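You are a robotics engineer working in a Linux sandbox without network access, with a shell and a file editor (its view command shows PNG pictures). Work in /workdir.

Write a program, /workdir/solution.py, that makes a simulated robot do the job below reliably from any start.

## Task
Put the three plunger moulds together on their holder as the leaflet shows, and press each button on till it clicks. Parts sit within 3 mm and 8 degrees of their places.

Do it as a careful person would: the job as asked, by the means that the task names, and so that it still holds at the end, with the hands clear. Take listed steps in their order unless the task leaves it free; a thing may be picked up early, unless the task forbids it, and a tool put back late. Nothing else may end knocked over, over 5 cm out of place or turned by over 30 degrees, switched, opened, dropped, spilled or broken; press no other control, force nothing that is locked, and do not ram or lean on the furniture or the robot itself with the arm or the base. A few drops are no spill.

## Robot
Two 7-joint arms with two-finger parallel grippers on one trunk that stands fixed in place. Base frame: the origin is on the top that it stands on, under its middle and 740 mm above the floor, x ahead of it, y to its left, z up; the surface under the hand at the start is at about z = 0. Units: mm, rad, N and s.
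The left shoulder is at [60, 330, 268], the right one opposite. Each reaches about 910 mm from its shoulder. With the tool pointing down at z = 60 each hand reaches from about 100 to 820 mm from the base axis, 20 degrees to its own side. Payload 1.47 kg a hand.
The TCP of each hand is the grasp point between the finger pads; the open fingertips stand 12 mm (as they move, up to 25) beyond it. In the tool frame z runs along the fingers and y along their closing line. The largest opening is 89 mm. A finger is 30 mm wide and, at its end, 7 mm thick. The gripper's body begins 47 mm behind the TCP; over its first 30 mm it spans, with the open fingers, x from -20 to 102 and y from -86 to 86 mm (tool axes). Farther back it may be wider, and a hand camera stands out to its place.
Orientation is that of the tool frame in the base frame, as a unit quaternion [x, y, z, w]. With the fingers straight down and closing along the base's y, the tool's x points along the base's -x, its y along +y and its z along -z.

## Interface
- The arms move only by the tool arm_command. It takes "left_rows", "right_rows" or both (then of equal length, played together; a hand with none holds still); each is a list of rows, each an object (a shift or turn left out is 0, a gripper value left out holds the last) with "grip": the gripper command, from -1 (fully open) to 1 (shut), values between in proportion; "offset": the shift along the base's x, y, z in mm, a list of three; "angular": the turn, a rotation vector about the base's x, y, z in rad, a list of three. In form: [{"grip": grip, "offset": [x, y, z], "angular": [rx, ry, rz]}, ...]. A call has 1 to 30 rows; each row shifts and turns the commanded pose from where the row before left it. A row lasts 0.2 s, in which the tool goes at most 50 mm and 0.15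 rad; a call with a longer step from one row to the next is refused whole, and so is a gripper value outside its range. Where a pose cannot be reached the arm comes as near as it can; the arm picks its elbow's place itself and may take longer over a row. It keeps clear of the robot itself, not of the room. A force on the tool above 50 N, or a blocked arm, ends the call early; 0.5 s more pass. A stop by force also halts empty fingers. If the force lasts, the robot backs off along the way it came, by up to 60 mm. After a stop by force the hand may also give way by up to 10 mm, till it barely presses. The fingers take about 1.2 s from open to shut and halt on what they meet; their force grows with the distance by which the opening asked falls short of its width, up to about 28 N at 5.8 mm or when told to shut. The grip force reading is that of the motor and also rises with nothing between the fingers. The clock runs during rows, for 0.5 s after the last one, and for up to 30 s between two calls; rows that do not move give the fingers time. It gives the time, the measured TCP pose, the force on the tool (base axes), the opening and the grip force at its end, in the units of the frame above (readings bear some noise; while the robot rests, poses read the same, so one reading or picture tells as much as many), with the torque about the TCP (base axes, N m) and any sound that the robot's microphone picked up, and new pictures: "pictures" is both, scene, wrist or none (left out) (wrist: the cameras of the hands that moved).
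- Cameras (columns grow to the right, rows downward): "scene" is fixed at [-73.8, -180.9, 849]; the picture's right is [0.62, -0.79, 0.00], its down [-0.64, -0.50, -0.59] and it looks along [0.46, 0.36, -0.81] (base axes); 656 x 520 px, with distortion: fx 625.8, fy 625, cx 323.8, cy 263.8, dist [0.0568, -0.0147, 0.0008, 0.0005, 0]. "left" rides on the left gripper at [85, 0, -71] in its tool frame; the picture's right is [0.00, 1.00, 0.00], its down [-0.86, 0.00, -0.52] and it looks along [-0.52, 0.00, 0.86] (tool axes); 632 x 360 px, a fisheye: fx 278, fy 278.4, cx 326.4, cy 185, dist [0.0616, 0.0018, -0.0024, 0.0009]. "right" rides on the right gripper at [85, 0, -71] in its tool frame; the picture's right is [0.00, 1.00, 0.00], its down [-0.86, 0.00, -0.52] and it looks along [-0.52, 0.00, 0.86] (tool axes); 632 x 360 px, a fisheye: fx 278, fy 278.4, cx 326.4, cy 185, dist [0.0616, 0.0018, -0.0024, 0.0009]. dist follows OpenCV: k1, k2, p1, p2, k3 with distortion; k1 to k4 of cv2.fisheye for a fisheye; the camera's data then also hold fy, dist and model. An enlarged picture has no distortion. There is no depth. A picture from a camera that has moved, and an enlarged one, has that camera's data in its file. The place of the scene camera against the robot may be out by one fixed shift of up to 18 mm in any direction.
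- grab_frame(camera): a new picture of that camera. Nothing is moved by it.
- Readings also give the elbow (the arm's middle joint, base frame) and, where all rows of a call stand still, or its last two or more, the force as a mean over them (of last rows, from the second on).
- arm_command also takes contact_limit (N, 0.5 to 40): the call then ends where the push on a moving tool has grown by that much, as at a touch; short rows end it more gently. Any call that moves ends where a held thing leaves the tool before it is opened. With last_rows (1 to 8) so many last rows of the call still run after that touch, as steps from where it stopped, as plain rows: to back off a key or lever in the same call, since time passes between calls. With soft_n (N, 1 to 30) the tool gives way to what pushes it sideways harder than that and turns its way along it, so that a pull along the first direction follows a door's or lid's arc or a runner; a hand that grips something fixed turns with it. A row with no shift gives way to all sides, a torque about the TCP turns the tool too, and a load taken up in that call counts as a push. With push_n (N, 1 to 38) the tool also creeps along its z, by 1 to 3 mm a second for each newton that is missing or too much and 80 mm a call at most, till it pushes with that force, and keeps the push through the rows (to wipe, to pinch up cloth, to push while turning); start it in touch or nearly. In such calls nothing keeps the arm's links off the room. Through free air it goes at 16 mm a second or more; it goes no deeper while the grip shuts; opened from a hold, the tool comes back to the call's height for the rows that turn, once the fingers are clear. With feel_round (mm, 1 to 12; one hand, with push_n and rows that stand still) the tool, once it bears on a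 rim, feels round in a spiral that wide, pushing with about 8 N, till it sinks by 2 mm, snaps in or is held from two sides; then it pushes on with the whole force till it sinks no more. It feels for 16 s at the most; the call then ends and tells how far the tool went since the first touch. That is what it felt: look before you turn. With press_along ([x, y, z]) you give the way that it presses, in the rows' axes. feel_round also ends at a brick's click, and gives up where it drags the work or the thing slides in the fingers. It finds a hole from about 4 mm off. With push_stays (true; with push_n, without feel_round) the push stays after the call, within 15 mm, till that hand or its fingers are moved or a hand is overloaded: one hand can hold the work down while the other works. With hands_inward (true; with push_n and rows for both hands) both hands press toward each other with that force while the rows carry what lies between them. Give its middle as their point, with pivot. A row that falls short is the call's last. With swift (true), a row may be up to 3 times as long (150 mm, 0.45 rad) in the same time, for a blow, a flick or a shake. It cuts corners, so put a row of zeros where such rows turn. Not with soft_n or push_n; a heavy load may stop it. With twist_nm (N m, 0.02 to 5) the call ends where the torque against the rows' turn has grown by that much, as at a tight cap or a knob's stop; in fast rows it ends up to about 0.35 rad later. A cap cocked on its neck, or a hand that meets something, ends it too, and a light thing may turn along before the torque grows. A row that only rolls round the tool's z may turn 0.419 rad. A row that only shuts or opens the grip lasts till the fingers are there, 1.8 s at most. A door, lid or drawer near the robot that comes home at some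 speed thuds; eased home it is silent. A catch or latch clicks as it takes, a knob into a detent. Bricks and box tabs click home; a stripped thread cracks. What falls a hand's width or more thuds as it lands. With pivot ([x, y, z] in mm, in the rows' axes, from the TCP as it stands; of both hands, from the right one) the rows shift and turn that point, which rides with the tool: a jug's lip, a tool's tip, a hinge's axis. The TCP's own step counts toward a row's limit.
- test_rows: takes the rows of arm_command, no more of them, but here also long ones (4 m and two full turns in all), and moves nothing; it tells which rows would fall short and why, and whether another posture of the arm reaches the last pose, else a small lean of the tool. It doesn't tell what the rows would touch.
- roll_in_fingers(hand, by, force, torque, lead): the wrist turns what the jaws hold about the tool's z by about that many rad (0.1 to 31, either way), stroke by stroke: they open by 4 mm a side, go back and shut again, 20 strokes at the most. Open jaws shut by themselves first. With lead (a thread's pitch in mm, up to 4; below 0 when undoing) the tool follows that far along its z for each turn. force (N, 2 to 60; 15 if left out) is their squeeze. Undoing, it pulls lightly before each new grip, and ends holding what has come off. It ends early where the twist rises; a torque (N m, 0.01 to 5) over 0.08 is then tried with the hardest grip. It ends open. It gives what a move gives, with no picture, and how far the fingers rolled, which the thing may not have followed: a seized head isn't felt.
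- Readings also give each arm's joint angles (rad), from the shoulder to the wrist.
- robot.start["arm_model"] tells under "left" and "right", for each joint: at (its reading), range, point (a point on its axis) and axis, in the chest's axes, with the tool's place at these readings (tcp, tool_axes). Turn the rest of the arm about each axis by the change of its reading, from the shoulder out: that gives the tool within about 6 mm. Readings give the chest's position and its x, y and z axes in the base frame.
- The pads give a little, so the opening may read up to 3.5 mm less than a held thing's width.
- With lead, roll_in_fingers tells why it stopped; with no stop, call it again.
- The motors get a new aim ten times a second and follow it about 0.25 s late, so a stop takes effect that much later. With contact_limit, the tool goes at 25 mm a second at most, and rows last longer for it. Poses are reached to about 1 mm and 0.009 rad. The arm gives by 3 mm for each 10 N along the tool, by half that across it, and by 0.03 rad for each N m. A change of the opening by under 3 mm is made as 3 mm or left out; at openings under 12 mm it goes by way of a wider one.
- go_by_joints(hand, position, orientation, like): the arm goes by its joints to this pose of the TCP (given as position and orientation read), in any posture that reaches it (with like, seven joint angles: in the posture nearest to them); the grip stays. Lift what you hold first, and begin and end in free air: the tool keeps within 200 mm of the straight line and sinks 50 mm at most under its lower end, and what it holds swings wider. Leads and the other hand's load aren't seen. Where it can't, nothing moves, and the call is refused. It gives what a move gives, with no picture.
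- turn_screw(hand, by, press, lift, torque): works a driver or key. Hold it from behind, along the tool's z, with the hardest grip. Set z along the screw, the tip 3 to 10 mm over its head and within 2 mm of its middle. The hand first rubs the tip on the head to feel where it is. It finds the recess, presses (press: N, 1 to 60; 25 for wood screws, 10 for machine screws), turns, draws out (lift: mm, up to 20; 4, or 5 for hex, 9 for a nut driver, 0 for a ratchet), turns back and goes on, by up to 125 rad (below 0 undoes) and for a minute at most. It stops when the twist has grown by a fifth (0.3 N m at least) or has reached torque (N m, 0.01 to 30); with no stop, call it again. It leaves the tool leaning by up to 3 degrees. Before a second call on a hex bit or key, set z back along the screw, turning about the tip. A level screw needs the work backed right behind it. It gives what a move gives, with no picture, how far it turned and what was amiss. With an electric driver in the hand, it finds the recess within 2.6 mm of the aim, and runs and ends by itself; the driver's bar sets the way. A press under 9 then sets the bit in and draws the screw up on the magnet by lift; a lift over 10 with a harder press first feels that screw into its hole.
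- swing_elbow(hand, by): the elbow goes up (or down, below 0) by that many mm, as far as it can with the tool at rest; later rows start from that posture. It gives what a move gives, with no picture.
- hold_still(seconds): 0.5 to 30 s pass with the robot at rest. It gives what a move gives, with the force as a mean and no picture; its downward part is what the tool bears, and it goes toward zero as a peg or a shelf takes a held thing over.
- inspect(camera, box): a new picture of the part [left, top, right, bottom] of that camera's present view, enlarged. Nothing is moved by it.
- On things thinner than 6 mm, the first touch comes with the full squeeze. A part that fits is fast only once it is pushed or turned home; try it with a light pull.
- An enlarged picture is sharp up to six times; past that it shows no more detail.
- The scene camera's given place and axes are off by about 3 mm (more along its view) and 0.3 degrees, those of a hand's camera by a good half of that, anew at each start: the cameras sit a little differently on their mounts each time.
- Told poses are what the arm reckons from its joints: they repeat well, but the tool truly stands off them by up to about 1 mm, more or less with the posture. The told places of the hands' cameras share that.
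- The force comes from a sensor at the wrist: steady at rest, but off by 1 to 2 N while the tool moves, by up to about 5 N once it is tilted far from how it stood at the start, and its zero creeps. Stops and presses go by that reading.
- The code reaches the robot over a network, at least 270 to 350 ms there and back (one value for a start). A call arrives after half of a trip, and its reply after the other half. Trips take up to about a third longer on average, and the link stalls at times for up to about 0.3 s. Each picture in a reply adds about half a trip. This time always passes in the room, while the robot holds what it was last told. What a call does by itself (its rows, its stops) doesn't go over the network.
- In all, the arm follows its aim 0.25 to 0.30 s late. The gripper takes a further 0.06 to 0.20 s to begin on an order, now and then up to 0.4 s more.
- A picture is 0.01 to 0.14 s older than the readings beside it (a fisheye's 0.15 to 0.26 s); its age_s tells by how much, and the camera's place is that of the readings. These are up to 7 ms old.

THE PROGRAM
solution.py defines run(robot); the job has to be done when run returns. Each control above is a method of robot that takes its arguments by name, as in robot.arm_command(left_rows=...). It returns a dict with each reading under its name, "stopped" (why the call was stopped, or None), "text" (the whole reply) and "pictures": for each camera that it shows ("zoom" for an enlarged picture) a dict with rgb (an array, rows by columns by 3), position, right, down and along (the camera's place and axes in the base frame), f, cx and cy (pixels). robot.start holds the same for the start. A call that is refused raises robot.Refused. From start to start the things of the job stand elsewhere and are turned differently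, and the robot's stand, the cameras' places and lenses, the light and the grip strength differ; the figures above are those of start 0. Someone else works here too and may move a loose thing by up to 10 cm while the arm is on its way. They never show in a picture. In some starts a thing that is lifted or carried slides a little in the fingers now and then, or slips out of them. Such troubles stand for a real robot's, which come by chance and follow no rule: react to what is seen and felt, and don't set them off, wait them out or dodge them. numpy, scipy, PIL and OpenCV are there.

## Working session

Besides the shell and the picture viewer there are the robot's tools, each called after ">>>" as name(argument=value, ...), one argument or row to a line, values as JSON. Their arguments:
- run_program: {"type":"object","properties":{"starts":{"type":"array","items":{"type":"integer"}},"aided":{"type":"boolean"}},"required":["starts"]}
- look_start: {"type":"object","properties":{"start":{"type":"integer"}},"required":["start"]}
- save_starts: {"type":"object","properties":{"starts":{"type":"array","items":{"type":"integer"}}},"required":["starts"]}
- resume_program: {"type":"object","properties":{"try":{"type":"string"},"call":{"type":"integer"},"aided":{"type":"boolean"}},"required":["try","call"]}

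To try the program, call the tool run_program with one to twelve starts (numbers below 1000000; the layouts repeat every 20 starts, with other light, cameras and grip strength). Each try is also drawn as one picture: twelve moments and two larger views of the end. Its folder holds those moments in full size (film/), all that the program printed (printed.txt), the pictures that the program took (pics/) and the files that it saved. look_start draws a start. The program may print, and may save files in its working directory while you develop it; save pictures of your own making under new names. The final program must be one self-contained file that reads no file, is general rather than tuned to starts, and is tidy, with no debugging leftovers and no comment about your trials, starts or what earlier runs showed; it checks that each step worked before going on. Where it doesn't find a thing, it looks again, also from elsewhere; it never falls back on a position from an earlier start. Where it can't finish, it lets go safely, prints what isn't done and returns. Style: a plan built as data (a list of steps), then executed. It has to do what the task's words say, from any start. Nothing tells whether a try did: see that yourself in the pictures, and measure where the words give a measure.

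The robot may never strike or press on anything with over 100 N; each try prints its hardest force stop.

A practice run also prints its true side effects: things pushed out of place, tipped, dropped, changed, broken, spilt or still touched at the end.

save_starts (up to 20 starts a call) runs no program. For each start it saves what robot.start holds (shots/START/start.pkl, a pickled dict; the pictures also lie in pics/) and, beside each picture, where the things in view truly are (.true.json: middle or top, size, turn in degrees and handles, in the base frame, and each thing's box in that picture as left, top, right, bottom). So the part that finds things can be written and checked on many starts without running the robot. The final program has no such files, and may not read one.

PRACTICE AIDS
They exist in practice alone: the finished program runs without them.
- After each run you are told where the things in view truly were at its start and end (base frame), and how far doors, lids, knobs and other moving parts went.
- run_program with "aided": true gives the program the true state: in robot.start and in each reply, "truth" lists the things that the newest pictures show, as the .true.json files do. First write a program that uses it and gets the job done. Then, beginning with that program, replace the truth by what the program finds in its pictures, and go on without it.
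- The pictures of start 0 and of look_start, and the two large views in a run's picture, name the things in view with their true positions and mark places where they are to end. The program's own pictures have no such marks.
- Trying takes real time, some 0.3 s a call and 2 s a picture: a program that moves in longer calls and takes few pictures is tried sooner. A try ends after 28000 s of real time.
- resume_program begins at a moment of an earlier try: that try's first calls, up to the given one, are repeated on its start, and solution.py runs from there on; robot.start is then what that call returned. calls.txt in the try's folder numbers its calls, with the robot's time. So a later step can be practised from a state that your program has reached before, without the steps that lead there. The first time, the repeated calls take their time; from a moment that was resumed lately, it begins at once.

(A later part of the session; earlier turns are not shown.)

View /tmp/moved.png

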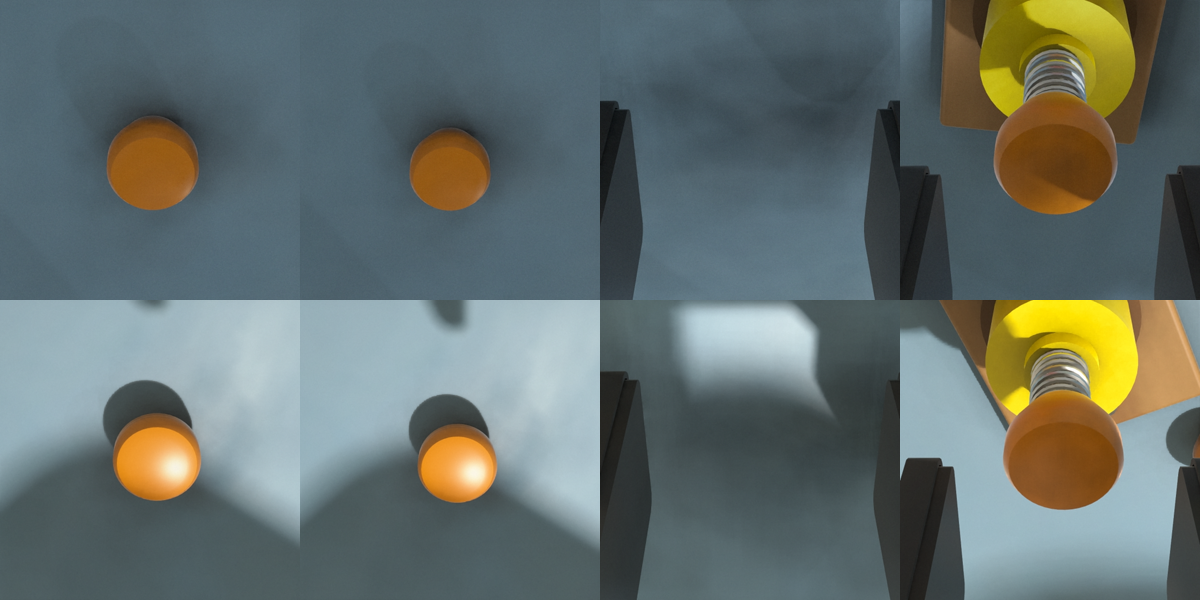

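View /tmp/ends.png

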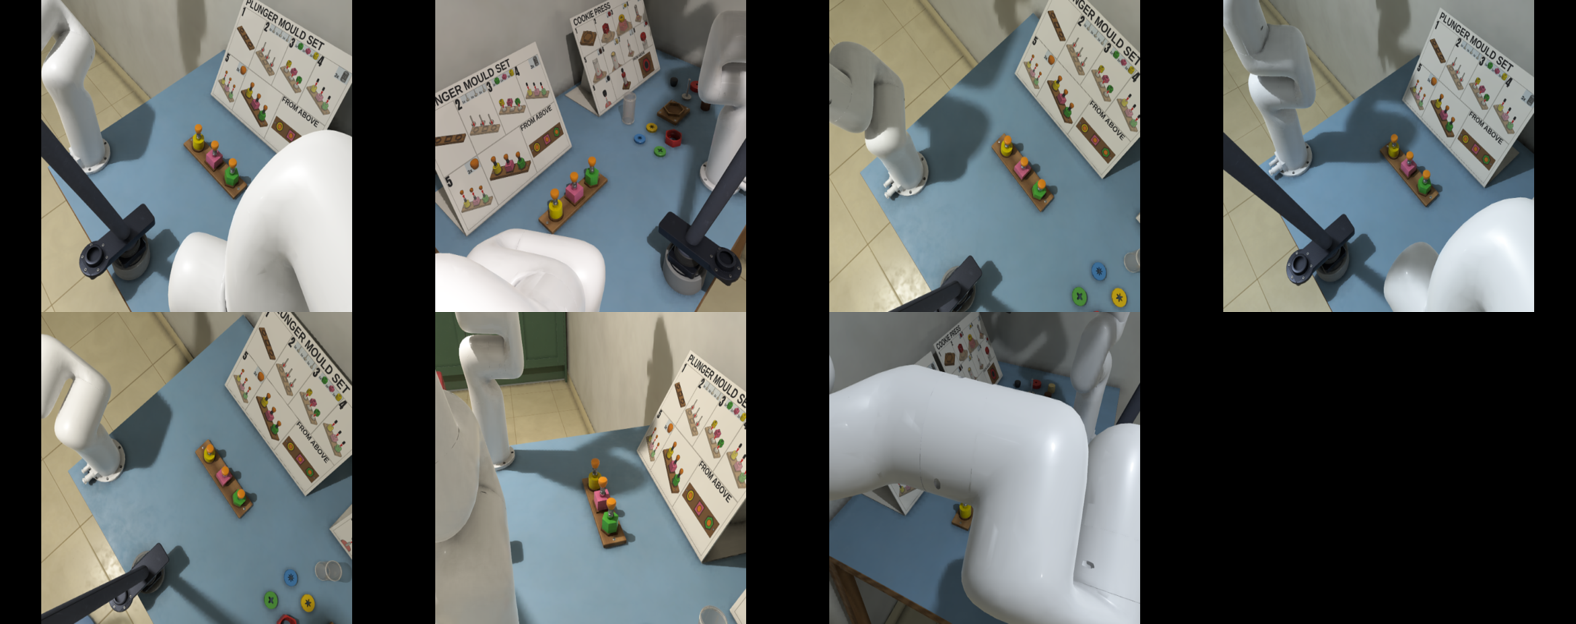

